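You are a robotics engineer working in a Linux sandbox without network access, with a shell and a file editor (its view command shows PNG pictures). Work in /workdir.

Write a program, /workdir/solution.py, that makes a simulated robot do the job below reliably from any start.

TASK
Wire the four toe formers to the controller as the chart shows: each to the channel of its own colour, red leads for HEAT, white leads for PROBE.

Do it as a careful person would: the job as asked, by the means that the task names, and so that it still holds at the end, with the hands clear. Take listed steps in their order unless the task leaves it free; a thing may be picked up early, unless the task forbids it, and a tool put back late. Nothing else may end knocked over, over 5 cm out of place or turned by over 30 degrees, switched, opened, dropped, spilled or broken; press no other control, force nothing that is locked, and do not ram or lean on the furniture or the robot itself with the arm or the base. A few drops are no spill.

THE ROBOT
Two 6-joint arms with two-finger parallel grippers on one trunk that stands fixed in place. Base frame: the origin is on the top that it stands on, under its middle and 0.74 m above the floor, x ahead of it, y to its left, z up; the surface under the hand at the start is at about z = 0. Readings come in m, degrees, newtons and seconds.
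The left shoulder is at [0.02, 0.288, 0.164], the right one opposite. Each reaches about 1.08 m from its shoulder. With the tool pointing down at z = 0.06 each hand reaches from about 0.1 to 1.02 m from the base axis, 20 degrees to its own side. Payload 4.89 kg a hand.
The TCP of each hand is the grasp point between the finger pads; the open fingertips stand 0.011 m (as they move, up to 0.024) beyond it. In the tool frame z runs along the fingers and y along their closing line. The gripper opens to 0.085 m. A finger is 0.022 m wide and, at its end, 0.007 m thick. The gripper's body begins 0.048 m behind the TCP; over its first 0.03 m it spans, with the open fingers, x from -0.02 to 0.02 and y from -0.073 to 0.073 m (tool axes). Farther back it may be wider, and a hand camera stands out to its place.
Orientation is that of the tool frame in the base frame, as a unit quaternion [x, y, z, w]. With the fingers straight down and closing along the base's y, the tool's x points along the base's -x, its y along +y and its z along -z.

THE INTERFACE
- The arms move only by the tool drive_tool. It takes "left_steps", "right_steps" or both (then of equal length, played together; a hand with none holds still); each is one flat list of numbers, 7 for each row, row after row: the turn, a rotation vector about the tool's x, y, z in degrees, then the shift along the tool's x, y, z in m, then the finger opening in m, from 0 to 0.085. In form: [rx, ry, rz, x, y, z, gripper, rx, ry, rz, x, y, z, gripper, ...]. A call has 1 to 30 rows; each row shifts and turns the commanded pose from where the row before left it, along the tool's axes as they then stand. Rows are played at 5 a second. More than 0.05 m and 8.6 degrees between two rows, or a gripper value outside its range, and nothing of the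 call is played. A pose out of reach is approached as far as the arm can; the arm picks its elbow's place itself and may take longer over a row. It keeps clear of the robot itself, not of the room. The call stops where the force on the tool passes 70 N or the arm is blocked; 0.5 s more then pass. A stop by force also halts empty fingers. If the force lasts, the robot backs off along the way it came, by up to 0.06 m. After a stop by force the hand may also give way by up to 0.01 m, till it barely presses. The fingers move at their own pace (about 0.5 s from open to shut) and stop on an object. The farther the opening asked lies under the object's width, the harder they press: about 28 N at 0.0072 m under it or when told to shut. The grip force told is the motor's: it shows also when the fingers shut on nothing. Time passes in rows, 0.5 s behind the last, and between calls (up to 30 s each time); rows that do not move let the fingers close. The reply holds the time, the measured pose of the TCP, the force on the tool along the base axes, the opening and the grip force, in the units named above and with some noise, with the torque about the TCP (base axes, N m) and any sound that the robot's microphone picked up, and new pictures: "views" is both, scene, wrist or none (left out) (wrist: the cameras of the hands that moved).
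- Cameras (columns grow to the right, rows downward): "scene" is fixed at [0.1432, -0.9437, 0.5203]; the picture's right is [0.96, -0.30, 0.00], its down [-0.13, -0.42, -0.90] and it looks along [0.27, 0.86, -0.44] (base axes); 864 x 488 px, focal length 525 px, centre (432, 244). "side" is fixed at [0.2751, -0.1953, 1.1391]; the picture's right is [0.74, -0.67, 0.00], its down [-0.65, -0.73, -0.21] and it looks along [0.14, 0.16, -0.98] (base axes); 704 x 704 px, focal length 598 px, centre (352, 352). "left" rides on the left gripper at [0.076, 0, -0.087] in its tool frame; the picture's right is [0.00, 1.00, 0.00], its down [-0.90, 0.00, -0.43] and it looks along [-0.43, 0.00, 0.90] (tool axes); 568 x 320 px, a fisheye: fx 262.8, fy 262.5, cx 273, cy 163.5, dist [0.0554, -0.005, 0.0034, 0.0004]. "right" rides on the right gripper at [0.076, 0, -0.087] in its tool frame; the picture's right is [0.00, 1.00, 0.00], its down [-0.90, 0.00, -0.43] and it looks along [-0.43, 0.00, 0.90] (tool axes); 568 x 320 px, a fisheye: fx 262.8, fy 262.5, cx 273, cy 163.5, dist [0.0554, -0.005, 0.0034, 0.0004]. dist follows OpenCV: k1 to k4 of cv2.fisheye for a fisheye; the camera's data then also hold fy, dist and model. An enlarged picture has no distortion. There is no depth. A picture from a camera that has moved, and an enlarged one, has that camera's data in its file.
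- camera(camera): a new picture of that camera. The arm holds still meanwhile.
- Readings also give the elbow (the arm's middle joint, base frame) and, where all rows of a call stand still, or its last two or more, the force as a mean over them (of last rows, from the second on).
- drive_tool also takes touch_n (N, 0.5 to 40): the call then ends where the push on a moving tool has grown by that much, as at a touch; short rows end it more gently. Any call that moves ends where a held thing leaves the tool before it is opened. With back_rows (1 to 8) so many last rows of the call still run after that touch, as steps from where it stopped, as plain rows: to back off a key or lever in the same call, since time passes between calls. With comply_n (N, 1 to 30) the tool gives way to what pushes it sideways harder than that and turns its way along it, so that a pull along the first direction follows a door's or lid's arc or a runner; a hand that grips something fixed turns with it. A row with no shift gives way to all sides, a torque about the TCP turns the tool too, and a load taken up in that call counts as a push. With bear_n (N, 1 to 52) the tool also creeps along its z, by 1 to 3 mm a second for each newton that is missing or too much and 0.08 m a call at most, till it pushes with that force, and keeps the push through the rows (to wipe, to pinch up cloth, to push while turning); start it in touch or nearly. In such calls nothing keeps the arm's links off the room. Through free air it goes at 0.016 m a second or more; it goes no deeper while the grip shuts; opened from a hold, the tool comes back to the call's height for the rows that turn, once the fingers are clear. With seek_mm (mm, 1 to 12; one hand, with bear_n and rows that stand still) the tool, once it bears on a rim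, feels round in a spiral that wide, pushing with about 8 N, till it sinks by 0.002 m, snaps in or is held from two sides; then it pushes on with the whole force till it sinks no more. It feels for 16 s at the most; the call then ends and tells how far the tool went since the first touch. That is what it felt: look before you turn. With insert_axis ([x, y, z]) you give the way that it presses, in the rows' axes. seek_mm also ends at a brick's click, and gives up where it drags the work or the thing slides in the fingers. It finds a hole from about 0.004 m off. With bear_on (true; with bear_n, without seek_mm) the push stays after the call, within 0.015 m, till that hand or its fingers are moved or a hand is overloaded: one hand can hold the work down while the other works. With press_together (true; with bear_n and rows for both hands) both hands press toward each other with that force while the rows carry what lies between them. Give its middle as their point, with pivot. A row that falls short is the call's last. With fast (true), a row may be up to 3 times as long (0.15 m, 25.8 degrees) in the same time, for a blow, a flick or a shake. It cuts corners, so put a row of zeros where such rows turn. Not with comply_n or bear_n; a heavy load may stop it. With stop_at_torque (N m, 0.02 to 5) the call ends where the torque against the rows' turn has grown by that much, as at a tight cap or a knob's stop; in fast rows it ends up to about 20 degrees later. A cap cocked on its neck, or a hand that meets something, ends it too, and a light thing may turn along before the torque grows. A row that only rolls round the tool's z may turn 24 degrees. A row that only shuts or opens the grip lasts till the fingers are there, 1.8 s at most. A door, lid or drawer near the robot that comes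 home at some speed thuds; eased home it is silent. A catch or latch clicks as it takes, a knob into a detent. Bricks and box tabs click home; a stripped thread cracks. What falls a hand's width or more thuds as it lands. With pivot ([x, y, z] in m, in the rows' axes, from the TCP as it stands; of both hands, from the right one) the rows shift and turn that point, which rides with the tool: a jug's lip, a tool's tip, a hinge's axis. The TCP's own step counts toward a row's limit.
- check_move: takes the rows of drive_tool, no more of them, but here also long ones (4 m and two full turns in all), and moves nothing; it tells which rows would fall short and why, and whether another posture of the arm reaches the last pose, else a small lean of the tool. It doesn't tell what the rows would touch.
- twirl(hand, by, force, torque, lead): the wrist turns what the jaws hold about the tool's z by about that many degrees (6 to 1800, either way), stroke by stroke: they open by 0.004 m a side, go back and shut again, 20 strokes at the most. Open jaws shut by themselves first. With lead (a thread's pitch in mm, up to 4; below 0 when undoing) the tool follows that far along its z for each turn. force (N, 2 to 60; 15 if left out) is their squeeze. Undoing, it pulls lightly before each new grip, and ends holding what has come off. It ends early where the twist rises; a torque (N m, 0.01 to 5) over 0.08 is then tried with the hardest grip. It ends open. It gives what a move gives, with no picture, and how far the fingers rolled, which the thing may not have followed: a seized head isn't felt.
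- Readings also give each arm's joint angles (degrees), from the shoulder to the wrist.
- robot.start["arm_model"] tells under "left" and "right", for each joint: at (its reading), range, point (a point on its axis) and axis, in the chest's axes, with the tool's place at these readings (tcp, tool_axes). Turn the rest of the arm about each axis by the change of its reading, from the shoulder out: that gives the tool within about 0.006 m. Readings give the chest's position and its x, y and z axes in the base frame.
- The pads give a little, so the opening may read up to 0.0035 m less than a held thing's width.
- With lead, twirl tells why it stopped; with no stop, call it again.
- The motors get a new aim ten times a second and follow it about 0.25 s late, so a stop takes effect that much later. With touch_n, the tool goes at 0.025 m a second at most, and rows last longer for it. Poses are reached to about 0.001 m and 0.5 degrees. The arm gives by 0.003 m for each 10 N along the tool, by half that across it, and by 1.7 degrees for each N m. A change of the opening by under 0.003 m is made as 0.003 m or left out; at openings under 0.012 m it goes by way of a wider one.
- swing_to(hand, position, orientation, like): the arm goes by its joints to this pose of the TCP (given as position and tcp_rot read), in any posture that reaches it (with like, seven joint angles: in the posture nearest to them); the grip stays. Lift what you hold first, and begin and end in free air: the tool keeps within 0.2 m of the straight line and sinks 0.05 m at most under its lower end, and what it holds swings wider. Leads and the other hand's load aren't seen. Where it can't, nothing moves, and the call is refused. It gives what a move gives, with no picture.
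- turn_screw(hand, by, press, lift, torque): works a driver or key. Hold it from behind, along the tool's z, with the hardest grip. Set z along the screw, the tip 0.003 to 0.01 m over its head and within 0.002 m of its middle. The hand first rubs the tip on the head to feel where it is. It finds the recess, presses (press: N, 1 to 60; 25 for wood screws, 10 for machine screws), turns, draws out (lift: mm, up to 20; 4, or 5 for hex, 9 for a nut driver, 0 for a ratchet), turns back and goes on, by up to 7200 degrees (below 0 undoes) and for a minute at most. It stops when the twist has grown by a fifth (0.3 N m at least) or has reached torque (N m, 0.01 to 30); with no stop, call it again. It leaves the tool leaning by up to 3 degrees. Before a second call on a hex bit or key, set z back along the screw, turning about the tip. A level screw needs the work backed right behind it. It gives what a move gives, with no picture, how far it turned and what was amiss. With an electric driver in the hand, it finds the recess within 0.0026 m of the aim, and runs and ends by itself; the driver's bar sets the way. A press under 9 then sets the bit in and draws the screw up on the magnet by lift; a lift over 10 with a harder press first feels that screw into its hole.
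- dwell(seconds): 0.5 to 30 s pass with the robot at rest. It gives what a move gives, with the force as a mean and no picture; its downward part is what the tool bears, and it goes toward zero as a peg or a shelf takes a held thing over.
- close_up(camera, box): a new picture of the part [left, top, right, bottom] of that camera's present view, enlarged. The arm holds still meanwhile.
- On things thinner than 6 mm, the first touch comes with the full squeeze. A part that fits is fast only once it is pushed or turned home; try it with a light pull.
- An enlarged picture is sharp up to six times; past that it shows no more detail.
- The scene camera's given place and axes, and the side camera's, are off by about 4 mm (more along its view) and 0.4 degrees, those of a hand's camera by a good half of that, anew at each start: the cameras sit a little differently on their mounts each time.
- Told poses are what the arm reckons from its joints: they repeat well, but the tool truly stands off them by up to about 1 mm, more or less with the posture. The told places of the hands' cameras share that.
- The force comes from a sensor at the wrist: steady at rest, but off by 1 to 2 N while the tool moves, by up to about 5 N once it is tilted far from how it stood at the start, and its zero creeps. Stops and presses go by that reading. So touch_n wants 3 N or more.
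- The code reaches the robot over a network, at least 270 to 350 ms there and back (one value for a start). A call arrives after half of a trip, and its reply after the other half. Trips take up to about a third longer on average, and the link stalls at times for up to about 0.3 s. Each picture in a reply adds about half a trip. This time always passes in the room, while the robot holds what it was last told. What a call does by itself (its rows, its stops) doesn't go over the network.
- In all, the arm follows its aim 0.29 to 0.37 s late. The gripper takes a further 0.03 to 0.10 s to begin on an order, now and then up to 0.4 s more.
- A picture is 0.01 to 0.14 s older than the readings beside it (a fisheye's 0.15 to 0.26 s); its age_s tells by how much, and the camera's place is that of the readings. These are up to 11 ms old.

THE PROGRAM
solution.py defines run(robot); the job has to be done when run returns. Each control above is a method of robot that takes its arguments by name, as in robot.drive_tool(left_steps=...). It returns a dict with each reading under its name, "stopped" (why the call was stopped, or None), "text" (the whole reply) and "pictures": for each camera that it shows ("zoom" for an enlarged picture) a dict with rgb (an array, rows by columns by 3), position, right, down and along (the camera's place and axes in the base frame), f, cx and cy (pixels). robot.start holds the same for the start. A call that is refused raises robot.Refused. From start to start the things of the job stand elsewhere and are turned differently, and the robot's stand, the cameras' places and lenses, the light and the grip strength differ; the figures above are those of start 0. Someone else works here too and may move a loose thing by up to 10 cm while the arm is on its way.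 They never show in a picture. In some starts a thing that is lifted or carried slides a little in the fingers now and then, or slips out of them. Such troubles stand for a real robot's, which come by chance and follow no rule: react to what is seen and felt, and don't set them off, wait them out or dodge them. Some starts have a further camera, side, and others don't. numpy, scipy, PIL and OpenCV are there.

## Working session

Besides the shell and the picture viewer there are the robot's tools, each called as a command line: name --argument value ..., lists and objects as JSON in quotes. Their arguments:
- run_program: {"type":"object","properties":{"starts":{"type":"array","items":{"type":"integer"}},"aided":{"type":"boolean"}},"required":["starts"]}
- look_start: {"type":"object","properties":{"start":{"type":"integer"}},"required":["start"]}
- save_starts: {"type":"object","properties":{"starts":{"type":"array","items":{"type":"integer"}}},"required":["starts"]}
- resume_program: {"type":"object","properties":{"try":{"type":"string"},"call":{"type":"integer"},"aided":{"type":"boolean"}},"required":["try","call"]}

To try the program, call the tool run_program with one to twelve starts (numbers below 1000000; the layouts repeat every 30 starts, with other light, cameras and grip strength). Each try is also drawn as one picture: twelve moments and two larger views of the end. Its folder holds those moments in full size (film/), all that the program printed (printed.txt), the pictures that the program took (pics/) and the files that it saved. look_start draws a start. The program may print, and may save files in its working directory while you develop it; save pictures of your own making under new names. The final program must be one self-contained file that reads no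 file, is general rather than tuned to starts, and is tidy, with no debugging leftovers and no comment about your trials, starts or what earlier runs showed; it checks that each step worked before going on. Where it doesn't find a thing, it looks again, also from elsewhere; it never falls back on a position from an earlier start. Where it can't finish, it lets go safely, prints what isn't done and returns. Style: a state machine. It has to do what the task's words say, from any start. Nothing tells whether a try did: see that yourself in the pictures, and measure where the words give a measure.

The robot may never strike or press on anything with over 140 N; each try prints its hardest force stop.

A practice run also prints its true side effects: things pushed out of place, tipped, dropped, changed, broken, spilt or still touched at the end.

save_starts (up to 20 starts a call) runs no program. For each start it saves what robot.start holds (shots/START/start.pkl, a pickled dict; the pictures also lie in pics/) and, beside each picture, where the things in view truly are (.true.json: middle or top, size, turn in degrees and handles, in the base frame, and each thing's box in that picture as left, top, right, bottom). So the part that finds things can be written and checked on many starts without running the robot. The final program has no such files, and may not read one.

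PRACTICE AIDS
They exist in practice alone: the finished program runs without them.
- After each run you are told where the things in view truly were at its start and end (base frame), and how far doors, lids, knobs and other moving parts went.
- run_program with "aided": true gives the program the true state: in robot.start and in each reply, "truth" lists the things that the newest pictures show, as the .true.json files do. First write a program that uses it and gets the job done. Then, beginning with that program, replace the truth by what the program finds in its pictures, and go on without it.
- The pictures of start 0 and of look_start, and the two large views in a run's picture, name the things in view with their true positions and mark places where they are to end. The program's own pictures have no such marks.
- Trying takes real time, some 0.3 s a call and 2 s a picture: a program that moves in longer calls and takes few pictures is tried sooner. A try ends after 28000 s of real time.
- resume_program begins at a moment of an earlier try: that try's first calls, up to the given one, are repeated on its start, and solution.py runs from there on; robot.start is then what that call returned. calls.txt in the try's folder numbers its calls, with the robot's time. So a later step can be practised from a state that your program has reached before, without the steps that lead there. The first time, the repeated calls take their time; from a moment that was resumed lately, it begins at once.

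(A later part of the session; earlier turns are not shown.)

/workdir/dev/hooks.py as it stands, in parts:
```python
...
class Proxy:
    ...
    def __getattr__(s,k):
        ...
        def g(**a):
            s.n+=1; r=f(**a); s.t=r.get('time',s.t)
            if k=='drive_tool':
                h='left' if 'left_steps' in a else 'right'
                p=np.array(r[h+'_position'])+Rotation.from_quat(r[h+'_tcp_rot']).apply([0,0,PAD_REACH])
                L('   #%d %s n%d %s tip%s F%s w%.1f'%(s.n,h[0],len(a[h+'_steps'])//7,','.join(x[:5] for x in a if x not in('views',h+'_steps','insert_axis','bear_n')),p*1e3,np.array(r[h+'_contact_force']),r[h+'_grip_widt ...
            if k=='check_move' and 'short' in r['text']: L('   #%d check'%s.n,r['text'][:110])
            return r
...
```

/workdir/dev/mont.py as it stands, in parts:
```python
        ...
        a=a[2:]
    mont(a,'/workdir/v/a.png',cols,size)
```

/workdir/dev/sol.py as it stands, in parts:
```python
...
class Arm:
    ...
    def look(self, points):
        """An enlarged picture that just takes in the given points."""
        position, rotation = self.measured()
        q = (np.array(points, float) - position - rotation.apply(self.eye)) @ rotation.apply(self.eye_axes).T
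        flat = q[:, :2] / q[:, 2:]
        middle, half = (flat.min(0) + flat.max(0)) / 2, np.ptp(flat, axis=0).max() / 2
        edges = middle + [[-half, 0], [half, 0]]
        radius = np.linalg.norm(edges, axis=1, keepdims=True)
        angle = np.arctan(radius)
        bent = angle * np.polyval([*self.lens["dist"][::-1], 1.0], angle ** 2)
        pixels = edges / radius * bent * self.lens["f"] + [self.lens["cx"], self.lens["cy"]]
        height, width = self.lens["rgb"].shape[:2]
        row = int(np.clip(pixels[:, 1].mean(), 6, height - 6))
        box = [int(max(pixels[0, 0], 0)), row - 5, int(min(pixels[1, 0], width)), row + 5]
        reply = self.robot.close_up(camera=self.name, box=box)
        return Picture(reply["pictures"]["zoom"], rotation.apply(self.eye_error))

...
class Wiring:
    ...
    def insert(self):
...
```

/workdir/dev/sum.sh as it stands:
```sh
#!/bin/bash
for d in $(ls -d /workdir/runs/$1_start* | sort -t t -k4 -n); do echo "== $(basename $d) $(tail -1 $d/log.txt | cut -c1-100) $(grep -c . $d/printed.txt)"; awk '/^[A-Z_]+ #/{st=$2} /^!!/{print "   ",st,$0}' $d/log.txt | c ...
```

run_program --starts '[0,2,3,5,9,17]'

```text
start 0: the program ran to its end; ended at 517 s after 266 calls; force stops 0; side effects: none; picture: runs/010_start0/film.png
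truly, at the start (base frame, m): red heater lead middle [0.305, 0.253, 0.003]; red heater plug middle [0.399, 0.302, 0.007], turned -75.0 degrees; red heater plug middle [0.411, 0.256, 0.007], turned -75.0 degrees; white probe lead middle [0.215, -0.269, 0.003]; white probe plug middle [0.322, -0.286, 0.007], turned -112.0 degrees; white probe plug middle [0.304, -0.331, 0.007], turned -112.0 degrees; red heater lead middle [0.249, 0.1, 0.003]; red heater plug middle [0.355, 0.114, 0.007], turned -95.0 degrees; red heater plug middle [0.35, 0.066, 0.007], turned -96.0 degrees; white probe lead middle [0.265, -0.15, 0.003]; white probe plug middle [0.356, -0.091, 0.007], turned -70.0 degrees; white probe plug middle [0.372, -0.137, 0.007], turned -70.0 degrees; red heater lead middle [0.299, -0.476, 0.003]; red heater plug middle [0.391, -0.423, 0.007], turned -73.0 degrees; red heater plug middle [0.405, -0.468, 0.007], turned -73.0 degrees; white probe lead middle [0.248, 0.175, 0.003]
truly, at the end (base frame, m): red heater lead middle [0.383, 0.092, 0.02]; red heater plug middle [0.455, 0.23, 0.035], turned -89.0 degrees; red heater plug middle [0.455, -0.034, 0.035], turned -90.0 degrees; white probe lead middle [0.354, -0.239, 0.023]; white probe plug middle [0.458, -0.188, 0.034], turned -90.0 degrees; white probe plug middle [0.458, -0.29, 0.034], turned -90.0 degrees; red heater lead middle [0.355, 0.08, 0.018]; red heater plug middle [0.455, 0.131, 0.034], turned -91.0 degrees; red heater plug middle [0.455, 0.028, 0.035], turned -90.0 degrees; white probe lead middle [0.382, -0.254, 0.021]; white probe plug middle [0.458, -0.126, 0.034], turned -88.0 degrees; white probe plug middle [0.458, -0.39, 0.034], turned -90.0 degrees; red heater lead middle [0.38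, -0.228, 0.025]; red heater plug middle [0.455, -0.096, 0.035], turned -89.0 degrees; red heater plug middle [0.456, -0.36, 0.034], turned -90.0 degrees; white probe lead middle [0.382, 0.069, 0.027]

start 2: the program ran to its end; ended at 1288 s after 685 calls; force stops 0; side effects: none; picture: runs/010_start2/film.png
truly, at the start (base frame, m): red heater lead middle [0.189, 0.294, 0.003]; red heater plug middle [0.291, 0.323, 0.007], turned -87.0 degrees; red heater plug middle [0.293, 0.276, 0.008], turned -88.0 degrees; white probe lead middle [0.226, -0.262, 0.003]; white probe plug middle [0.309, -0.193, 0.007], turned -63.0 degrees; white probe plug middle [0.331, -0.236, 0.007], turned -63.0 degrees; red heater lead middle [0.246, 0.206, 0.003]; red heater plug middle [0.352, 0.196, 0.007], turned -108.0 degrees; red heater plug middle [0.337, 0.151, 0.007], turned -108.0 degrees; white probe lead middle [0.242, -0.031, 0.003]; white probe plug middle [0.345, 0.004, 0.007], turned -84.0 degrees; white probe plug middle [0.35, -0.044, 0.007], turned -84.0 degrees; red heater lead middle [0.264, -0.339, 0.003]; red heater plug middle [0.37, -0.324, 0.007], turned -95.0 degrees; red heater plug middle [0.366, -0.372, 0.007], turned -95.0 degrees; white probe lead middle [0.304, 0.283, 0.003]
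truly, at the end (base frame, m): red heater lead middle [0.404, 0.194, 0.034]; red heater plug middle [0.455, 0.328, 0.034], turned -85.0 degrees; red heater plug middle [0.455, 0.067, 0.035], turned -92.0 degrees; white probe lead middle [0.354, -0.137, 0.019]; white probe plug middle [0.458, -0.088, 0.034], turned -90.0 degrees; white probe plug middle [0.458, -0.19, 0.034], turned -90.0 degrees; red heater lead middle [0.354, 0.181, 0.019]; red heater plug middle [0.455, 0.231, 0.035], turned -92.0 degrees; red heater plug middle [0.455, 0.129, 0.035], turned -92.0 degrees; white probe lead middle [0.297, 0.003, 0.004]; white probe plug middle [0.397, 0.04, 0.007], turned -79.0 degrees; white probe plug middle [0.274, 0.107, 0.007], turned 15.0 degrees; red heater lead middle [0.378, -0.133, 0.026]; red heater plug middle [0.455, 0.003, 0.034], turned -86.0 degrees; red heater plug middle [0.455, -0.26, 0.035], turned -91.0 degrees; white probe lead middle [0.361, 0.214, 0.028]

start 3: the program ran to its end; ended at 813 s after 424 calls; force stops 0; side effects: none; picture: runs/010_start3/film.png
truly, at the start (base frame, m): red heater lead middle [0.273, 0.403, 0.003]; red heater plug middle [0.377, 0.426, 0.007], turned -91.0 degrees; red heater plug middle [0.377, 0.378, 0.007], turned -91.0 degrees; white probe lead middle [0.317, -0.267, 0.003]; white probe plug middle [0.416, -0.223, 0.007], turned -79.0 degrees; white probe plug middle [0.425, -0.27, 0.007], turned -79.0 degrees; red heater lead middle [0.207, 0.096, 0.003]; red heater plug middle [0.31, 0.123, 0.007], turned -89.0 degrees; red heater plug middle [0.311, 0.075, 0.007], turned -89.0 degrees; white probe lead middle [0.287, 0.002, 0.003]; white probe plug middle [0.395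, -0.004, 0.007], turned -106.0 degrees; white probe plug middle [0.382, -0.05, 0.007], turned -106.0 degrees; red heater lead middle [0.387, -0.363, 0.003]; red heater plug middle [0.494, -0.366, 0.007], turned -105.0 degrees; red heater plug middle [0.481, -0.412, 0.007], turned -105.0 degrees; white probe lead middle [0.256, 0.231, 0.003]
truly, at the end (base frame, m): red heater lead middle [0.382, 0.208, 0.028]; red heater plug middle [0.455, 0.33, 0.035], turned -90.0 degrees; red heater plug middle [0.454, 0.068, 0.034], turned -95.0 degrees; white probe lead middle [0.354, -0.14, 0.018]; white probe plug middle [0.457, -0.088, 0.034], turned -89.0 degrees; white probe plug middle [0.458, -0.19, 0.034], turned -90.0 degrees; red heater lead middle [0.354, 0.182, 0.018]; red heater plug middle [0.455, 0.231, 0.034], turned -92.0 degrees; red heater plug middle [0.455, 0.128, 0.033], turned -91.0 degrees; white probe lead middle [0.382, -0.159, 0.023]; white probe plug middle [0.458, -0.026, 0.034], turned -89.0 degrees; white probe plug middle [0.458, -0.29, 0.034], turned -90.0 degrees; red heater lead middle [0.329, -0.29, 0.014]; red heater plug middle [0.455, -0.26, 0.035], turned -90.0 degrees; red heater plug middle [0.19, -0.32, 0.007], turned 111.0 degrees; white probe lead middle [0.382, 0.167, 0.023]

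start 5: the program ran to its end; ended at 726 s after 385 calls; force stops 0; side effects: none; picture: runs/010_start5/film.png
truly, at the start (base frame, m): red heater lead middle [0.307, 0.307, 0.003]; red heater plug middle [0.394, 0.37, 0.007], turned -71.0 degrees; red heater plug middle [0.412, 0.324, 0.007], turned -65.0 degrees; white probe lead middle [0.255, -0.262, 0.003]; white probe plug middle [0.363, -0.247, 0.007], turned -95.0 degrees; white probe plug middle [0.358, -0.295, 0.007], turned -95.0 degrees; red heater lead middle [0.295, 0.149, 0.003]; red heater plug middle [0.4, 0.134, 0.007], turned -112.0 degrees; red heater plug middle [0.383, 0.089, 0.007], turned -112.0 degrees; white probe lead middle [0.312, -0.147, 0.003]; white probe plug middle [0.381, -0.064, 0.007], turned -55.0 degrees; white probe plug middle [0.41, -0.102, 0.007], turned -53.0 degrees; red heater lead middle [0.381, -0.486, 0.003]; red heater plug middle [0.458, -0.413, 0.007], turned -60.0 degrees; red heater plug middle [0.482, -0.455, 0.007], turned -60.0 degrees; white probe lead middle [0.291, 0.286, 0.006]
truly, at the end (base frame, m): red heater lead middle [0.38, 0.148, 0.028]; red heater plug middle [0.455, 0.28, 0.035], turned -90.0 degrees; red heater plug middle [0.455, 0.016, 0.035], turned -91.0 degrees; white probe lead middle [0.381, -0.207, 0.024]; white probe plug middle [0.458, -0.076, 0.034], turned -89.0 degrees; white probe plug middle [0.458, -0.339, 0.034], turned -91.0 degrees; red heater lead middle [0.355, 0.13, 0.016]; red heater plug middle [0.455, 0.181, 0.034], turned -91.0 degrees; red heater plug middle [0.455, 0.079, 0.035], turned -92.0 degrees; white probe lead middle [0.355, -0.189, 0.017]; white probe plug middle [0.458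, -0.138, 0.034], turned -89.0 degrees; white probe plug middle [0.458, -0.24, 0.034], turned -89.0 degrees; red heater lead middle [0.356, -0.169, 0.023]; red heater plug middle [0.455, -0.109, 0.034], turned -86.0 degrees; red heater plug middle [0.455, -0.21, 0.035], turned -90.0 degrees; white probe lead middle [0.382, 0.118, 0.024]

start 9: the program ran to its end; ended at 835 s after 400 calls; force stops 0; side effects: none; picture: runs/010_start9/film.png
truly, at the start (base frame, m): red heater lead middle [0.239, 0.256, 0.003]; red heater plug middle [0.35, 0.275, 0.007], turned -84.0 degrees; red heater plug middle [0.333, 0.235, 0.007], turned -87.0 degrees; white probe lead middle [0.285, -0.313, 0.003]; white probe plug middle [0.391, -0.291, 0.007], turned -92.0 degrees; white probe plug middle [0.39, -0.339, 0.007], turned -92.0 degrees; red heater lead middle [0.269, 0.068, 0.003]; red heater plug middle [0.373, 0.082, 0.007], turned -93.0 degrees; red heater plug middle [0.372, 0.042, 0.007], turned -94.0 degrees; white probe lead middle [0.317, -0.138, 0.003]; white probe plug middle [0.421, -0.108, 0.007], turned -87.0 degrees; white probe plug middle [0.423, -0.156, 0.007], turned -87.0 degrees; red heater lead middle [0.382, -0.521, 0.003]; red heater plug middle [0.464, -0.454, 0.007], turned -64.0 degrees; red heater plug middle [0.485, -0.497, 0.007], turned -64.0 degrees; white probe lead middle [0.291, 0.173, 0.003]
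truly, at the end (base frame, m): red heater lead middle [0.38, 0.098, 0.027]; red heater plug middle [0.455, 0.23, 0.035], turned -90.0 degrees; red heater plug middle [0.455, -0.034, 0.035], turned -91.0 degrees; white probe lead middle [0.354, -0.24, 0.021]; white probe plug middle [0.458, -0.188, 0.034], turned -90.0 degrees; white probe plug middle [0.458, -0.29, 0.034], turned -90.0 degrees; red heater lead middle [0.349, 0.055, 0.01]; red heater plug middle [0.446, 0.103, 0.007], turned -84.0 degrees; red heater plug middle [0.455, 0.028, 0.035], turned -90.0 degrees; white probe lead middle [0.339, -0.13, 0.01]; white probe plug middle [0.458, -0.126, 0.034], turned -89.0 degrees; white probe plug middle [0.424, -0.157, 0.007], turned -84.0 degrees; red heater lead middle [0.379, -0.231, 0.024]; red heater plug middle [0.454, -0.098, 0.034], turned -85.0 degrees; red heater plug middle [0.456, -0.36, 0.035], turned -90.0 degrees; white probe lead middle [0.355, 0.049, 0.018]

start 17: the program ran to its end; ended at 1143 s after 553 calls; force stops 0; side effects: none; picture: runs/010_start17/film.png
truly, at the start (base frame, m): red heater lead middle [0.35, 0.331, 0.003]; red heater plug middle [0.454, 0.356, 0.007], turned -90.0 degrees; red heater plug middle [0.454, 0.308, 0.007], turned -90.0 degrees; white probe lead middle [0.236, -0.326, 0.003]; white probe plug middle [0.341, -0.3, 0.007], turned -89.0 degrees; white probe plug middle [0.342, -0.348, 0.007], turned -89.0 degrees; red heater lead middle [0.308, 0.129, 0.004]; red heater plug middle [0.409, 0.096, 0.007], turned -121.0 degrees; red heater plug middle [0.384, 0.055, 0.007], turned -121.0 degrees; white probe lead middle [0.257, -0.118, 0.003]; white probe plug middle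 [0.365, -0.111, 0.007], turned -97.0 degrees; white probe plug middle [0.357, -0.158, 0.007], turned -100.0 degrees; red heater lead middle [0.317, -0.426, 0.003]; red heater plug middle [0.415, -0.466, 0.007], turned -125.0 degrees; red heater plug middle [0.388, -0.506, 0.007], turned -125.0 degrees; white probe lead middle [0.272, 0.114, 0.019]
truly, at the end (base frame, m): red heater lead middle [0.38, 0.098, 0.024]; red heater plug middle [0.455, 0.23, 0.034], turned -89.0 degrees; red heater plug middle [0.455, -0.033, 0.034], turned -93.0 degrees; white probe lead middle [0.381, -0.258, 0.024]; white probe plug middle [0.458, -0.127, 0.034], turned -88.0 degrees; white probe plug middle [0.458, -0.39, 0.034], turned -91.0 degrees; red heater lead middle [0.355, 0.084, 0.016]; red heater plug middle [0.455, 0.131, 0.034], turned -92.0 degrees; red heater plug middle [0.455, 0.029, 0.034], turned -92.0 degrees; white probe lead middle [0.387, 0.056, 0.029]; white probe plug middle [0.456, 0.2, 0.034], turned -89.0 degrees; white probe plug middle [0.422, -0.116, 0.017], turned -118.0 degrees; red heater lead middle [0.381, -0.225, 0.026]; red heater plug middle [0.455, -0.095, 0.034], turned -92.0 degrees; red heater plug middle [0.455, -0.36, 0.035], turned -91.0 degrees; white probe lead middle [0.293, 0.081, 0.008]
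```

```bash
cd /workdir && dev/sum.sh 010 22
```

```text
== 010_start0 END filled 16 t517 cpu 19 0
== 010_start17 END filled 13 t1143 cpu 47 0
    #97 !! green HEAT: the plug did not snap in
    #118 !! green HEAT: the plug did not snap in
    #169 !! green PROBE: the plug did not snap in
    #190 !! green PROBE: the plug did not snap in
    #211 !! green PROBE: the plug did not snap in
    #232 !! green PROBE: the plug did not snap in
    #253 !! green PROBE: the plug did not snap in
    #274 !! green PROBE: the plug did not snap in
    #295 !! green PROBE: the plug did not snap in
    #420 !! purple PROBE: the plug is not where it was seen
    #430 !! purple PROBE: the plug is not where it was seen
    #438 !! purple PROBE: the plug is not where it was seen
    #446 !! purple PROBE: the plug is not where it was seen
    #460 !! purple PROBE: the plug slipped out of the fingers
    #475 !! purple PROBE: the plug is hemmed in; pulling it clear
    #489 !! purple PROBE: the plug is not where it was seen
    #499 !! purple PROBE: the plug is hemmed in; pulling it clear
    #507 !! purple PROBE: the plug is hemmed in; pulling it clear
    #513 !! purple PROBE: the plug is not where it was seen
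    #523 !! purple PROBE: the plug is hemmed in; pulling it clear
    #529 !! purple PROBE: the plug is not where it was seen
    #537 !! purple PROBE: the plug is not where it was seen
== 010_start2 END filled 13 t1287 cpu 76 0
    #96 !! green PROBE: the plug is not where it was seen
    #107 !! green PROBE: the plug is not where it was seen
    #118 !! green PROBE: the plug is not where it was seen
    #126 !! yellow PROBE: the plug is not where it was seen
    #137 !! green PROBE: the plug is not where it was seen
    #148 !! green PROBE: the plug is not where it was seen
    #159 !! green PROBE: the plug is not where it was seen
    #170 !! green PROBE: the plug is not where it was seen
    #181 !! green PROBE: the plug is not where it was seen
    #192 !! green PROBE: the plug is not where it was seen
    #203 !! green PROBE: the plug is not where it was seen
    #214 !! green PROBE: the plug is not where it was seen
    #225 !! green PROBE: the plug is not where it was seen
    #236 !! green PROBE: the plug is not where it was seen
    #247 !! green PROBE: the plug is not where it was seen
    #258 !! green HEAT: the plug is hemmed in; pulling it clear
    #276 !! green HEAT: the plug is hemmed in; pulling it clear
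    #294 !! green HEAT: the plug is hemmed in; pulling it clear
    #337 !! green HEAT: the plug is hemmed in; pulling it clear
    #435 !! blue PROBE: the plug did not snap in
    #466 !! blue HEAT: the plug is hemmed in; pulling it clear
    #501 !! blue PROBE: the plug is hemmed in; pulling it clear
== 010_start3 END filled 15 t813 cpu 38 0
    #125 !! green HEAT: the plug is hemmed in; pulling it clear
    #238 !! blue PROBE: the grasp failed
    #251 !! blue PROBE: the grasp failed
    #263 !! blue PROBE: the plug is hemmed in; pulling it clear
    #308 !! blue HEAT: the plug is hemmed in; pulling it clear
    #363 !! blue HEAT: the plug is not where it was seen
    #368 !! blue HEAT: the plug is not where it was seen
    #373 !! blue HEAT: the plug is not where it was seen
    #378 !! blue HEAT: the plug is not where it was seen
    #383 !! blue HEAT: the plug is not where it was seen
    #388 !! blue HEAT: the plug is not where it was seen
    #393 !! blue HEAT: the plug is not where it was seen
    #398 !! blue HEAT: the plug is not where it was seen
    #403 !! blue HEAT: the plug is not where it was seen
    #408 !! blue HEAT: the plug is not where it was seen
    #413 !! blue HEAT: the plug is not where it was seen
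    #418 !! blue HEAT: the plug is not where it was seen
    #424 !! Not done: blue HEAT
== 010_start5 END filled 14 t726 cpu 50 0
    #223 !! purple HEAT: the plug is hemmed in; pulling it clear
    #238 !! purple HEAT: the plug is hemmed in; pulling it clear
    #267 !! blue HEAT: the plug is not where it was seen
    #275 !! blue HEAT: the plug is not where it was seen
    #283 !! blue HEAT: the plug is not where it was seen
    #291 !! blue HEAT: the plug is not where it was seen
    #299 !! blue HEAT: the plug is not where it was seen
    #307 !! blue HEAT: the plug is not where it was seen
    #315 !! blue HEAT: the plug is not where it was seen
    #323 !! blue HEAT: the plug is not where it was seen
    #331 !! blue HEAT: the plug is not where it was seen
    #339 !! blue HEAT: the plug is not where it was seen
    #347 !! blue HEAT: the plug is not where it was seen
    #361 !! blue HEAT: the plug is not where it was seen
    #369 !! blue HEAT: the plug is not where it was seen
    #379 !! blue HEAT: the plug is not where it was seen
    #385 !! Not done: blue HEAT
== 010_start9 END filled 14 t834 cpu 48 0
    #60 !! yellow HEAT: the plug is not where it was seen
    #65 !! yellow HEAT: the plug is not where it was seen
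    #70 !! yellow HEAT: the plug is not where it was seen
    #75 !! yellow HEAT: the plug is not where it was seen
    #80 !! yellow HEAT: the plug is not where it was seen
    #85 !! yellow HEAT: the plug is not where it was seen
    #90 !! yellow HEAT: the plug is not where it was seen
    #95 !! yellow HEAT: the plug is not where it was seen
    #100 !! yellow HEAT: the plug is not where it was seen
    #105 !! yellow HEAT: the plug is not where it was seen
    #110 !! yellow HEAT: the plug is not where it was seen
    #115 !! yellow HEAT: the plug is not where it was seen
    #120 !! yellow HEAT: the plug is not where it was seen
    #125 !! yellow HEAT: the plug is not where it was seen
    #267 !! blue PROBE: the plug did not snap in
    #296 !! blue PROBE: the plug is not where it was seen
    #301 !! blue PROBE: the plug is not where it was seen
    #306 !! blue PROBE: the plug is not where it was seen
    #311 !! blue PROBE: the plug is not where it was seen
    #316 !! blue PROBE: the plug is not where it was seen
    #321 !! blue PROBE: the plug is not where it was seen
    #326 !! blue PROBE: the plug is not where it was seen
```

```bash
cd /workdir && for d in runs/010_*; do echo $d $(stat -c %y $d/film.png | cut -c12-19) $(stat -c %y $d/log.txt | cut -c12-19) $(ls $d/pics/*.png | wc -l); done; awk '/^TAKE #8[0-9]|^TAKE #9[0-9]/{p=1} p{print} /^SURVEY/{if(p)exit}' runs/010_start17/log.txt | cut -c1-250; ls runs/010_start17/pics | grep png | sed -n 25,60p | tr '\n' ' '; ls runs/010_start17/*.png | xargs -n1 basename | tr '\n' ' '
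```

```text
runs/010_start0 00:00:00 22:11:45 76
runs/010_start17 00:00:00 22:29:05 177
runs/010_start2 00:00:00 22:28:56 245
runs/010_start3 00:00:00 22:19:05 139
runs/010_start5 00:00:00 22:16:42 150
runs/010_start9 00:00:00 22:18:06 153
TAKE #93 t181
   #94 l n7  tip[369.5 224.8  21.7] F[ 0.2  0.4 -0.4] w26.0 
   #95 l n5 touch tip[369.2 225.    4.2] F[ 0.4  0.6 -0.3] w26.0 
   #96 l n2  tip[369.1 225.    4.1] F[ 0.2  0.4 -0.5] w14.0 
CARRY #96 t188
   #97 l n18  tip[429.4 230.4  31.6] F[ 0.5  0.2 -0.1] w14.0 
INSERT #97 t192
   #99 l n1  tip[436.2 231.   31.9] F[-0.1  0.2 -0.7] w14.0 
   #100 l n2 seek_ tip[446.6 231.   34.1] F[-5.6 -2.7  2.7] w14.0  the left tool went since the first touch: [0.0029, -0.0003, 0.0022]
   #101 l n2  tip[432.6 231.7  32.9] F[ 0.8  0.3 -0.3] w14.0 
   #102 l n1  tip[437.2 231.   30.9] F[-0.1  0.  -0.2] w14.0 
   #103 l n2 seek_ tip[447.7 230.   33.5] F[-8.8 17.7  2. ] w14.0  the left tool went since the first touch: [0.004, -0.0004, 0.0025]
   #104 l n2  tip[433.9 224.7  33.1] F[ 0.6  0.1 -0.4] w14.0 
!! green HEAT: the plug did not snap in
PUT_DOWN #104 t235
   #105 l n7  tip[394.2 206.2  19. ] F[ 0.7 -0.2 -0.5] w14.0 
   #106 l n5 touch tip[394.6 206.1   3.8] F[ 0.4  0.1 -0.3] w14.0 
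   #107 l n2  tip[394.6 206.1   3.8] F[ 0.2  0.2 -0.1] w26.0 
   #108 l n3  tip[394.5 206.2  33.8] F[ 0.7  0.1 -0.5] w26.0 
SURVEY #108 t242
094_zoom.png 095_zoom.png 098_zoom.png 105_zoom.png 112_zoom.png 113_zoom.png 116_zoom.png 123_zoom.png 137_zoom.png 138_zoom.png 141_zoom.png 148_zoom.png 162_zoom.png 163_zoom.png 166_zoom.png 172_zoom.png 179_zoom.png 180_zoom.png 182_zoom.png 189_zoom.png 195_zoom.png 196_zoom.png 198_zoom.png 205_zoom.png 218_zoom.png 219_zoom.png 222_zoom.png 228_zoom.png 241_zoom.png 242_zoom.png 245_zoom.png 251_zoom.png 264_zoom.png 265_zoom.png 267_zoom.png 274_zoom.png b_015.png b_030.png b_045.png b_060.png b_075.png b_090.png b_111.png b_132.png b_147.png b_162.png b_183.png b_204.png b_225.png b_246.png b_267.png b_288.png b_306v.png b_313.png b_328.png b_343.png b_357.png b_372.png b_387.png b_402.png b_417.png b_420.png b_425.png b_428.png b_430.png b_435.png b_438.png b_443.png b_446.png b_451.png b_454.png b_466.png b_469.png b_471.png b_473.png b_486.png b_489.png b_494.png b_497.png b_502.png b_505.png b_510.png b_513.png b_518.png b_521.png b_526.png b_529.png b_534.png b_537.png b_542.png b_545.png b_547.png b_549v.png c_015.png c_030.png c_045.png c_060.png c_075.png c_090.png c_111.png c_132.png c_147.png c_162.png c_183.png c_204.png c_225.png c_246.png c_267.png c_288.png c_313.png c_328.png c_343.png c_357.png c_372.png c_387.png c_402.png c_420.png c_428.png c_430.png c_438.png c_446.png c_454.png c_469.png c_471.png c_473.png c_489.png c_497.png c_505.png c_513.png c_521.png c_529.png c_537.png c_545.png c_547.png film.png 
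```

```bash
cd /workdir && head -12 runs/010_start17/calls.txt | cut -c1-150; cat > dev/sh.py <<'E'
"""sh.py [-c cols] [-s size] RUN:START:item ...   item = z<call> (zoom at/after call), b<call>, c<call>, f (film)"""
import sys, glob, re, os; sys.path.insert(0,'/workdir/dev')
import cv2, numpy as np
a=sys.argv[1:]; cols=4; size=420
while a[0].startswith('-'):
    if a[0]=='-c': cols=int(a[1])
    if a[0]=='-s': size=int(a[1])
    a=a[2:]
ims=[]
for spec in a:
    run,st,items=spec.split(':'); d=f'/workdir/runs/{run}_start{st}'
    calls=[int(re.match(r'\s*(\d+)',l).group(1)) for l in open(d+'/calls.txt') if 'close_up' in l]
    zs=sorted(glob.glob(d+'/pics/*_zoom.png'),key=lambda f:int(os.path.basename(f).split('_')[0])); calls=calls[len(calls)-len(zs):]
    for it in items.split(','):
        n=int(it[1:])
        if it[0]=='z': k=next(i for i,c in enumerate(calls) if c>=n); f=zs[k]; it='z%d'%calls[k]
        else: f=min(glob.glob(d+f'/{it[0]}_*.png'),key=lambda f:abs(int(re.findall(r'_(\d+)v?\.png',f)[0])-n))
        im=cv2.imread(f)
        if it[0]=='b': im=im[40:480,100:700]
        s=size/im.shape[0]; im=cv2.resize(im,None,fx=s,fy=s,interpolation=cv2.INTER_AREA if s<1 else cv2.INTER_LINEAR)
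        cv2.putText(im,f'{st}:{it}',(4,size-8),0,0.55,(0,255,255),1); ims.append(im[:size])
rows=[np.hstack(ims[i:i+cols]) for i in range(0,len(ims),cols)]; W=max(r.shape[1] for r in rows)
if os.path.exists('/workdir/v/a.png'): os.remove('/workdir/v/a.png')
cv2.imwrite('/workdir/v/a.png',np.vstack([np.pad(r,((0,0),(0,W-r.shape[1]),(0,0))) for r in rows]))
E
grep -h -B9 "did not snap" runs/010_start{17,2,9}/log.txt | grep -E "seek|snap" | cut -c1-170 | head -36; python3 dev/sh.py -s 380 010:17:z92,z98,z119,z170,z191,z212 010:2:z436 010:9:z268
```

```text
1 2.8 s drive_tool
2 3.1 s close_up
3 6.8 s drive_tool
4 9.7 s drive_tool
5 10.0 s close_up
6 13.6 s drive_tool
7 16.6 s drive_tool
8 16.9 s close_up
9 19.9 s drive_tool
10 22.8 s drive_tool
11 23.1 s close_up
12 26.1 s drive_tool
   #100 l n2 seek_ tip[446.6 231.   34.1] F[-5.6 -2.7  2.7] w14.0  the left tool went since the first touch: [0.0029, -0.0003, 0.0022]
   #103 l n2 seek_ tip[447.7 230.   33.5] F[-8.8 17.7  2. ] w14.0  the left tool went since the first touch: [0.004, -0.0004, 0.0025]
!! green HEAT: the plug did not snap in
   #121 l n2 seek_ tip[446.3 230.6  35.8] F[-3.9  1.3 -2.9] w14.0  the left tool went since the first touch: [0.0044, 0.0015, 0.004]
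   #124 l n2 seek_ tip[446.9 230.9  35.9] F[ 0.  -0.5 -1.5] w14.0 row 2 (left hand): it sank and bears again, or is held from two sides; the comm the left tool went since
!! green HEAT: the plug did not snap in
   #172 l n2 seek_ tip[447.1 -63.7  33.9] F[-1.1  1.  -1.6] w14.0 row 2 (left hand): it sank and bears again, or is held from two sides; the comm the left tool went since
   #175 l n2 seek_ tip[448.5 -63.7  32.9] F[-0.9  0.7 -1.3] w14.0 row 2 (left hand): it sank and bears again, or is held from two sides; the comm the left tool went since
!! green PROBE: the plug did not snap in
   #193 l n2 seek_ tip[447.5 -64.1  32.3] F[-2.1  0.6 -0.3] w14.0 row 2 (left hand): it sank and bears again, or is held from two sides; the comm the left tool went since
   #196 l n2 seek_ tip[448.  -63.7  31.5] F[-1.3  0.4 -0.5] w14.0 row 2 (left hand): it sank and bears again, or is held from two sides; the comm the left tool went since
!! green PROBE: the plug did not snap in
   #214 l n2 seek_ tip[444.1 -63.2  35. ] F[-4.6 -4.6 -8.6] w14.0  the left tool went since the first touch: [0.0037, 0.0018, 0.0012]
   #217 l n2 seek_ tip[445.7 -63.4  36.5] F[-2.1  0.7 -1.3] w14.0 row 2 (left hand): it sank and bears again, or is held from two sides; the comm the left tool went since
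!! green PROBE: the plug did not snap in
   #235 l n2 seek_ tip[444.6 -63.6  35.2] F[-1.   1.3 -1.7] w14.0 row 2 (left hand): it sank and bears again, or is held from two sides; the comm the left tool went since
   #238 l n2 seek_ tip[444.7 -63.6  35.4] F[-0.6  1.5 -1.2] w14.0 row 2 (left hand): it sank and bears again, or is held from two sides; the comm the left tool went since
!! green PROBE: the plug did not snap in
   #256 l n2 seek_ tip[444.8 -63.6  35.5] F[-1.8  1.3 -1.8] w14.0 row 2 (left hand): it sank and bears again, or is held from two sides; the comm the left tool went since
   #259 l n2 seek_ tip[445. -64.  36.] F[-0.7  0.7 -1.2] w14.0 row 2 (left hand): it sank and bears again, or is held from two sides; the comm the left tool went since th
!! green PROBE: the plug did not snap in
   #277 l n2 seek_ tip[445.3 -63.6  34.5] F[-0.9  0.7 -1.6] w14.0 row 2 (left hand): it sank and bears again, or is held from two sides; the comm the left tool went since
   #280 l n2 seek_ tip[446.1 -63.3  33. ] F[-1.1  1.3 -2.1] w14.0 row 2 (left hand): it sank and bears again, or is held from two sides; the comm the left tool went since
!! green PROBE: the plug did not snap in
   #298 l n2 seek_ tip[444.4 -63.4  34.7] F[-1.   0.3 -1.1] w14.0 row 2 (left hand): it sank and bears again, or is held from two sides; the comm the left tool went since
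   #301 l n2 seek_ tip[444.6 -63.3  35.4] F[-1.5  0.1 -1.1] w14.0 row 2 (left hand): it sank and bears again, or is held from two sides; the comm the left tool went since
!! green PROBE: the plug did not snap in
   #438 r n2 seek_ tip[ 452.8 -290.2   32.2] F[-1.7 -1.1 -1.7] w14.0 row 2 (right hand): it sank and bears again, or is held from two sides; the com the right tool went s
   #441 r n2 seek_ tip[ 450.3 -290.    33. ] F[-1.6 -0.2 -1.6] w14.0 row 2 (right hand): it sank and bears again, or is held from two sides; the com the right tool went s
!! blue PROBE: the plug did not snap in
   #539 r n2 seek_ tip[ 452.9 -290.1   32. ] F[-1.  -0.1 -1.2] w14.0 row 2 (right hand): it sank and bears again, or is held from two sides; the com the right tool went s
   #542 r n2 seek_ tip[ 450.8 -289.9   32.5] F[-1.4  0.2 -0.9] w14.0 row 2 (right hand): it sank and bears again, or is held from two sides; the com the right tool went s
!! blue PROBE: the plug did not snap in
   #673 r n2 seek_ tip[ 450.3 -290.1   31.8] F[-1.5  0.3 -0.8] w14.0 row 2 (right hand): it sank and bears again, or is held from two sides; the com the right tool went s
   #676 r n2 seek_ tip[ 449.6 -290.2   32.3] F[-0.9  0.4 -1.4] w14.0 row 2 (right hand): it sank and bears again, or is held from two sides; the com the right tool went s
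!! blue PROBE: the plug did not snap in
```

View /workdir/v/a.png

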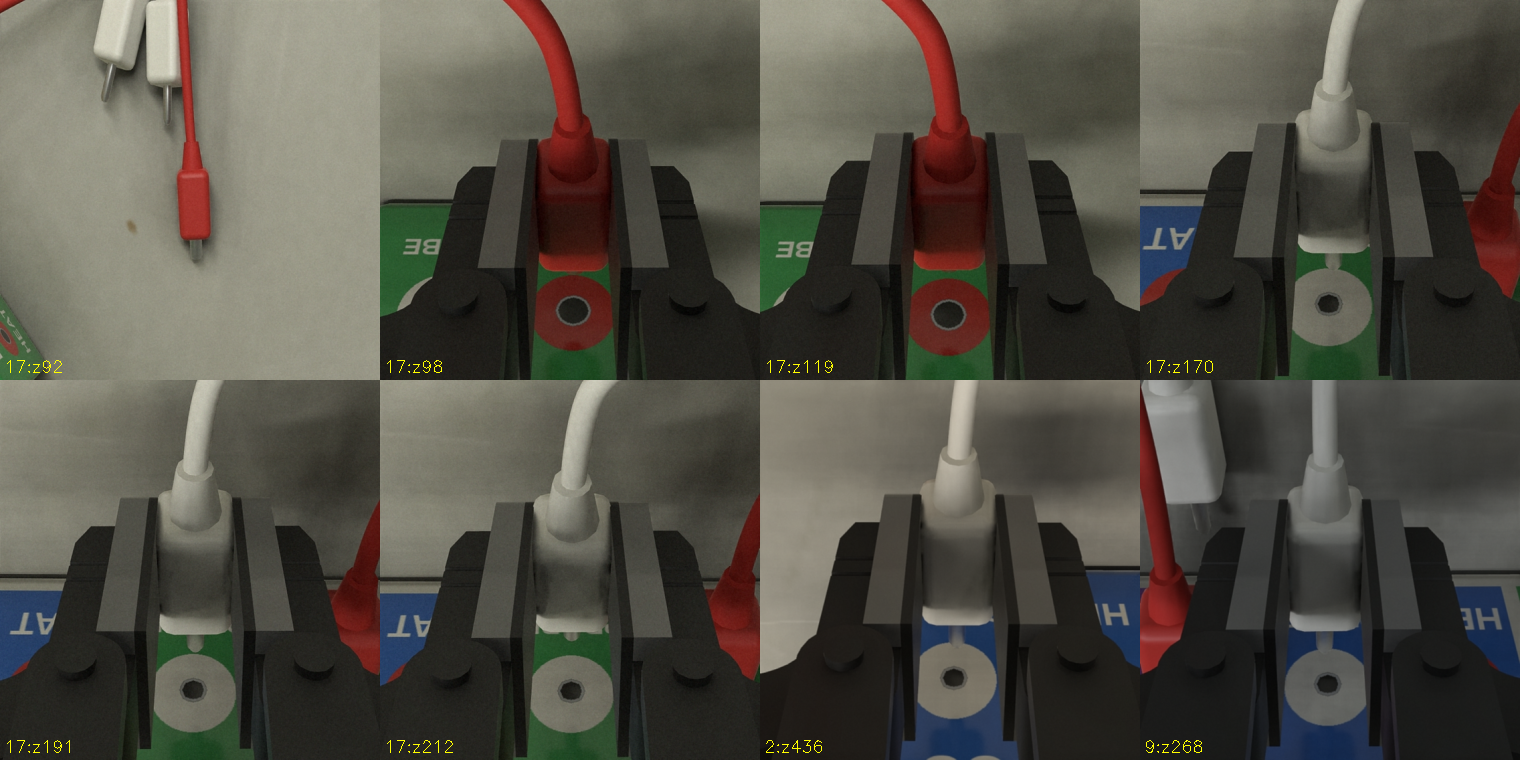

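```bash
cd /workdir && sed -i "s/(r\['stopped'\] or '')\[:90\].replace('stopped in ','')/(r['stopped'] or '').split('): ')[-1].split(';')[0][:70]/; s/\*\[l for l in r\['text'\].split('\\\\n') if l.startswith('heard') or 'went since' in l\]/*[l.split(': ')[-1] for l in r['text'].split('\\\\n') if l.startswith('heard') or 'went since' in l]/" dev/hooks.py; cat > dev/lg.sh <<'E'
#!/bin/bash
# lg.sh RUN START from to
awk -v a=$3 -v b=$4 '{ if (match($0,/#[0-9]+/)) n=substr($0,RSTART+1,RLENGTH-1)+0; if (n>=a && n<=b) print }' /workdir/runs/$1_start$2/log.txt | sed -E 's/row [0-9]+ \((left|right) hand\): //; s/it sank and bears again.*the comm//; s/the (left|right) tool went since the first touch://' | cut -c1-170
E
chmod +x dev/lg.sh; dev/lg.sh 010 2 430 442; dev/lg.sh 010 9 262 274; echo; grep -h seek_ runs/010_start{0,2,9}/log.txt | sed -E 's/row [0-9]+ \((left|right) hand\): //; s/it sank and bears again.*the comm//; s/the (left|right) tool went since the first touch://' | cut -c1-130 | awk 'NR>8 && NR<=48'
```

```text
TAKE #431 t772
   #432 r n7  tip[346.2 -43.8  22.5] F[ 0.1 -0.2 -0.5] w25.6 
   #433 r n5 touch tip[346.4 -43.6   4.4] F[ 0.5 -0.4  0.2] w25.6 
   #434 r n2  tip[346.4 -43.6   4.4] F[-0.1 -0.4  0.1] w14.0 
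CARRY #434 t779
   #435 r n21  tip[ 426.4 -289.6   32.6] F[ 0.1  0.2 -0.3] w14.0 
INSERT #435 t784
   #437 r n1  tip[ 432.3 -290.2   32.7] F[ 0.1 -0.1 -0.8] w14.0 
   #438 r n2 seek_ tip[ 452.8 -290.2   32.2] F[-1.7 -1.1 -1.7] w14.0 it sank and bears again, or is held from two sides; the com  [0.0093, -0.0001, 0.0006]
   #439 r n3  tip[ 432.3 -290.2   32.5] F[ 0.1 -0.5 -0.3] w14.0 
   #440 r n1  tip[ 431.9 -289.4   32.9] F[ 0.2  0.1 -0.9] w14.0 
   #441 r n2 seek_ tip[ 450.3 -290.    33. ] F[-1.6 -0.2 -1.6] w14.0 it sank and bears again, or is held from two sides; the com  [0.0073, 0.0001, 0.0013]
   #442 r n3  tip[ 430.3 -289.8   32.8] F[ 0.2 -0.5 -0.4] w14.0 
!! blue PROBE: the plug did not snap in
PUT_DOWN #442 t801
TAKE #263 t564
   #264 r n7  tip[ 416.9 -109.    21.9] F[ 0.6 -0.3  0.1] w26.0 
   #265 r n5 touch tip[ 416.6 -109.     4.2] F[0.4 0.1 0.2] w26.0 
   #266 r n2  tip[ 416.6 -109.     4.4] F[0.3 0.3 0.4] w14.0 
CARRY #266 t571
   #267 r n11  tip[ 426.2 -126.1   32.1] F[ 0.4  0.3 -0.2] w14.0 
INSERT #267 t574
   #269 r n1  tip[ 432.  -126.1   32.1] F[0.3 0.1 0.1] w14.0 
   #270 r n2 seek_ tip[ 449.7 -125.7   32.9] F[-1.8 -0.6 -0.4] w14.0 it sank and bears again, or is held from two sides; the com  [0.0068, 0.0001, 0.0013]
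   #271 r n3  tip[ 429.6 -126.1   32.7] F[ 0.8  0.2 -0.6] w14.0 
   #272 r n1  tip[ 432.3 -125.4   32.7] F[ 0.4  0.1 -0.2] w14.0 
   #273 r n2 seek_ tip[ 452.4 -125.7   32.3] F[-1.6 -0.1 -1.3] w14.0 it sank and bears again, or is held from two sides; the com  [0.0094, 0.0003, 0.0008]
   #274 r n3  tip[ 432.7 -125.8   32.7] F[ 0.7 -0.3 -0.6] w14.0 
!! blue PROBE: the plug did not snap in
PUT_DOWN #274 t592

   #133 l n2 seek_ tip[453.9 230.2  32.4] F[-1.2 -1.5 -1.3] w14.0   [0.0093, 0.0001, 0.0011] heard: snap
   #152 r n2 seek_ tip[ 454.8 -157.8   32.5] F[-2.2  0.7 -0.4] w14.0 it sank and bears again, or is held from two sides; the com  
   #167 r n2 seek_ tip[ 456.4 -259.9   32. ] F[-1.5 -0.3  0. ] w14.0 it sank and bears again, or is held from two sides; the com  
   #182 r n2 seek_ tip[ 457.4 -187.9   31.7] F[-2.2  0.6 -0.5] w14.0 it sank and bears again, or is held from two sides; the com  
   #197 r n2 seek_ tip[ 453.2 -289.9   32.7] F[-1.9 -0.2 -0.4] w14.0 it sank and bears again, or is held from two sides; the com  
   #200 r n2 seek_ tip[ 457.6 -289.9   32.4] F[-2.1  0.1 -0.9] w14.0 it sank and bears again, or is held from two sides; the com  
   #215 r n2 seek_ tip[ 456.2 -390.    32. ] F[-2.5 -0.5 -1.2] w14.0 it sank and bears again, or is held from two sides; the com  
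   #230 r n2 seek_ tip[ 456.2 -126.    31.8] F[-2.1 -0.4 -0.3] w14.0 it sank and bears again, or is held from two sides; the com  
   #245 r n2 seek_ tip[456.3 -95.7  32.8] F[-2.7 -0.3 -0.6] w14.0 it sank and bears again, or is held from two sides; the com  [0.
   #260 r n2 seek_ tip[ 456.8 -359.7   31.9] F[-1.8 -0.2 -0.6] w14.0 it sank and bears again, or is held from two sides; the com  
   #25 l n2 seek_ tip[454.  230.2  32.6] F[-1.6  0.   0.3] w14.0   [0.0085, -0.0003, 0.0017] heard: snap
   #40 l n2 seek_ tip[454.4 128.1  32.6] F[-1.8 -0.3  0.5] w14.0   [0.0081, 0.0, 0.0017] heard: snap
   #55 l n2 seek_ tip[454.5 200.2  31.9] F[-1.6  0.8  0.6] w14.0   [0.0103, 0.0001, 0.0013] heard: snap
   #70 l n2 seek_ tip[455.2  98.4  32.3] F[-1.6 -0.3  0.1] w14.0   [0.0108, -0.0002, 0.0012] heard: snap
   #85 l n2 seek_ tip[453.7 300.3  32.3] F[-1.9  0.1  0.5] w14.0   [0.0106, -0.0003, 0.0012] heard: snap
   #330 l n2 seek_ tip[454.  330.2  32.1] F[-1.2 -0.2  2.2] w14.0   [0.0085, -0.0002, 0.0018] heard: snap
   #359 l n2 seek_ tip[453.7  66.2  32.4] F[-1.3 -0.6  1.4] w14.0   [0.0087, 0.0, 0.0018] heard: snap
   #378 r n2 seek_ tip[454.2 -58.2  32.4] F[-2.1  0.  -0.5] w14.0 it sank and bears again, or is held from two sides; the com  [0.
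   #393 r n2 seek_ tip[ 454.5 -160.    32.3] F[-2.2 -0.5 -0.8] w14.0 it sank and bears again, or is held from two sides; the com  
   #408 r n2 seek_ tip[454.  -88.   32.2] F[-1.6 -0.2 -0.4] w14.0 it sank and bears again, or is held from two sides; the com  [0.
   #423 r n2 seek_ tip[ 454.  -190.    31.8] F[-1.6 -0.2 -0.4] w14.0 it sank and bears again, or is held from two sides; the com  
   #438 r n2 seek_ tip[ 452.8 -290.2   32.2] F[-1.7 -1.1 -1.7] w14.0 it sank and bears again, or is held from two sides; the com  
   #441 r n2 seek_ tip[ 450.3 -290.    33. ] F[-1.6 -0.2 -1.6] w14.0 it sank and bears again, or is held from two sides; the com  
   #459 r n2 seek_ tip[454.5   3.8  33.4] F[-1.2  0.4  0.1] w14.0 it sank and bears again, or is held from two sides; the com  [0.
   #487 r n2 seek_ tip[ 451.2 -260.    33.7] F[-1.2 -1.4 -0.2] w14.0 it sank and bears again, or is held from two sides; the com  
   #490 r n2 seek_ tip[ 453.5 -260.1   32.5] F[-0.9  0.  -1.4] w14.0 it sank and bears again, or is held from two sides; the com  
   #539 r n2 seek_ tip[ 452.9 -290.1   32. ] F[-1.  -0.1 -1.2] w14.0 it sank and bears again, or is held from two sides; the com  
   #542 r n2 seek_ tip[ 450.8 -289.9   32.5] F[-1.4  0.2 -0.9] w14.0 it sank and bears again, or is held from two sides; the com  
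   #673 r n2 seek_ tip[ 450.3 -290.1   31.8] F[-1.5  0.3 -0.8] w14.0 it sank and bears again, or is held from two sides; the com  
   #676 r n2 seek_ tip[ 449.6 -290.2   32.3] F[-0.9  0.4 -1.4] w14.0 it sank and bears again, or is held from two sides; the com  
   #25 l n2 seek_ tip[454.5  -1.6  32.5] F[-1.9 -0.3  0.2] w14.0   [0.0127, -0.0001, 0.0012] heard: snap
   #40 l n2 seek_ tip[454.1 100.6  32.3] F[-1.9 -0.3 -1.1] w14.0   [0.0107, 0.0, 0.0016] heard: snap
   #55 l n2 seek_ tip[454.5  28.5  32.7] F[-2.   0.5 -0.3] w14.0   [0.0084, -0.0003, 0.0015] heard: snap
   #140 l n2 seek_ tip[450.5 200.5  32.2] F[-1.5  1.  -0.9] w14.0   [0.0074, -0.0002, 0.0009]
   #143 l n2 seek_ tip[454.5 200.4  31.9] F[-1.8  1.4 -0.5] w14.0   [0.0113, -0.0001, 0.0009] heard: snap
   #158 l n2 seek_ tip[454.7 -63.6  30.9] F[-1.6  0.8  0.3] w14.0   [0.0106, -0.0001, 0.0011] heard: snap
   #173 l n2 seek_ tip[454.8 -33.5  33.2] F[-1.6 -0.3 -0.4] w14.0   [0.0083, -0.0003, 0.0016] heard: snap
   #188 l n2 seek_ tip[454.5 230.2  32.3] F[-1.5  0.   0.1] w14.0   [0.009, 0.0002, 0.0016] heard: snap
   #207 r n2 seek_ tip[ 447.6 -157.2   32.9] F[-6.7 -9.7 -2.4] w14.0   [0.0036, 0.0, 0.001]
   #210 r n2 seek_ tip[ 451.3 -158.2   34.3] F[-2.1  0.2  0. ] w14.0 it sank and bears again, or is held from two sides; the com  
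```

```bash
cd /workdir && for x in "9 60" "9 296" "2 96" "5 267" "3 363" "17 420"; do set -- $x; dev/lg.sh 010 $1 $2 $2 | grep -- '->'; done; python3 dev/sh.py -s 330 -c 4 010:9:b60,z62,b296,z298 010:2:b96,z98 010:5:b267,z269 010:3:b363,z365 010:17:b420,z422
```

```text
  -> yellow HEAT 2nd [417.4 106.2] 175 0.48 to [468.6 131.7]
  -> blue PROBE 2nd [ 421.4 -155.9] 9 0.71 to [ 468.8 -388.5]
  -> green PROBE 2nd [422.3 227.6] -8 0.63 to [468.7  36.2]
  -> blue HEAT 1st [ 332.3 -190.2] 167 0.49 to [467.2 -47.7]
  -> blue HEAT 2nd [ 192.1 -319.6] -158 0.84 to [470.1   3.2]
  -> purple PROBE 1st [378.3 161.3] 52 0.51 to [ 468.6 -288. ]
```

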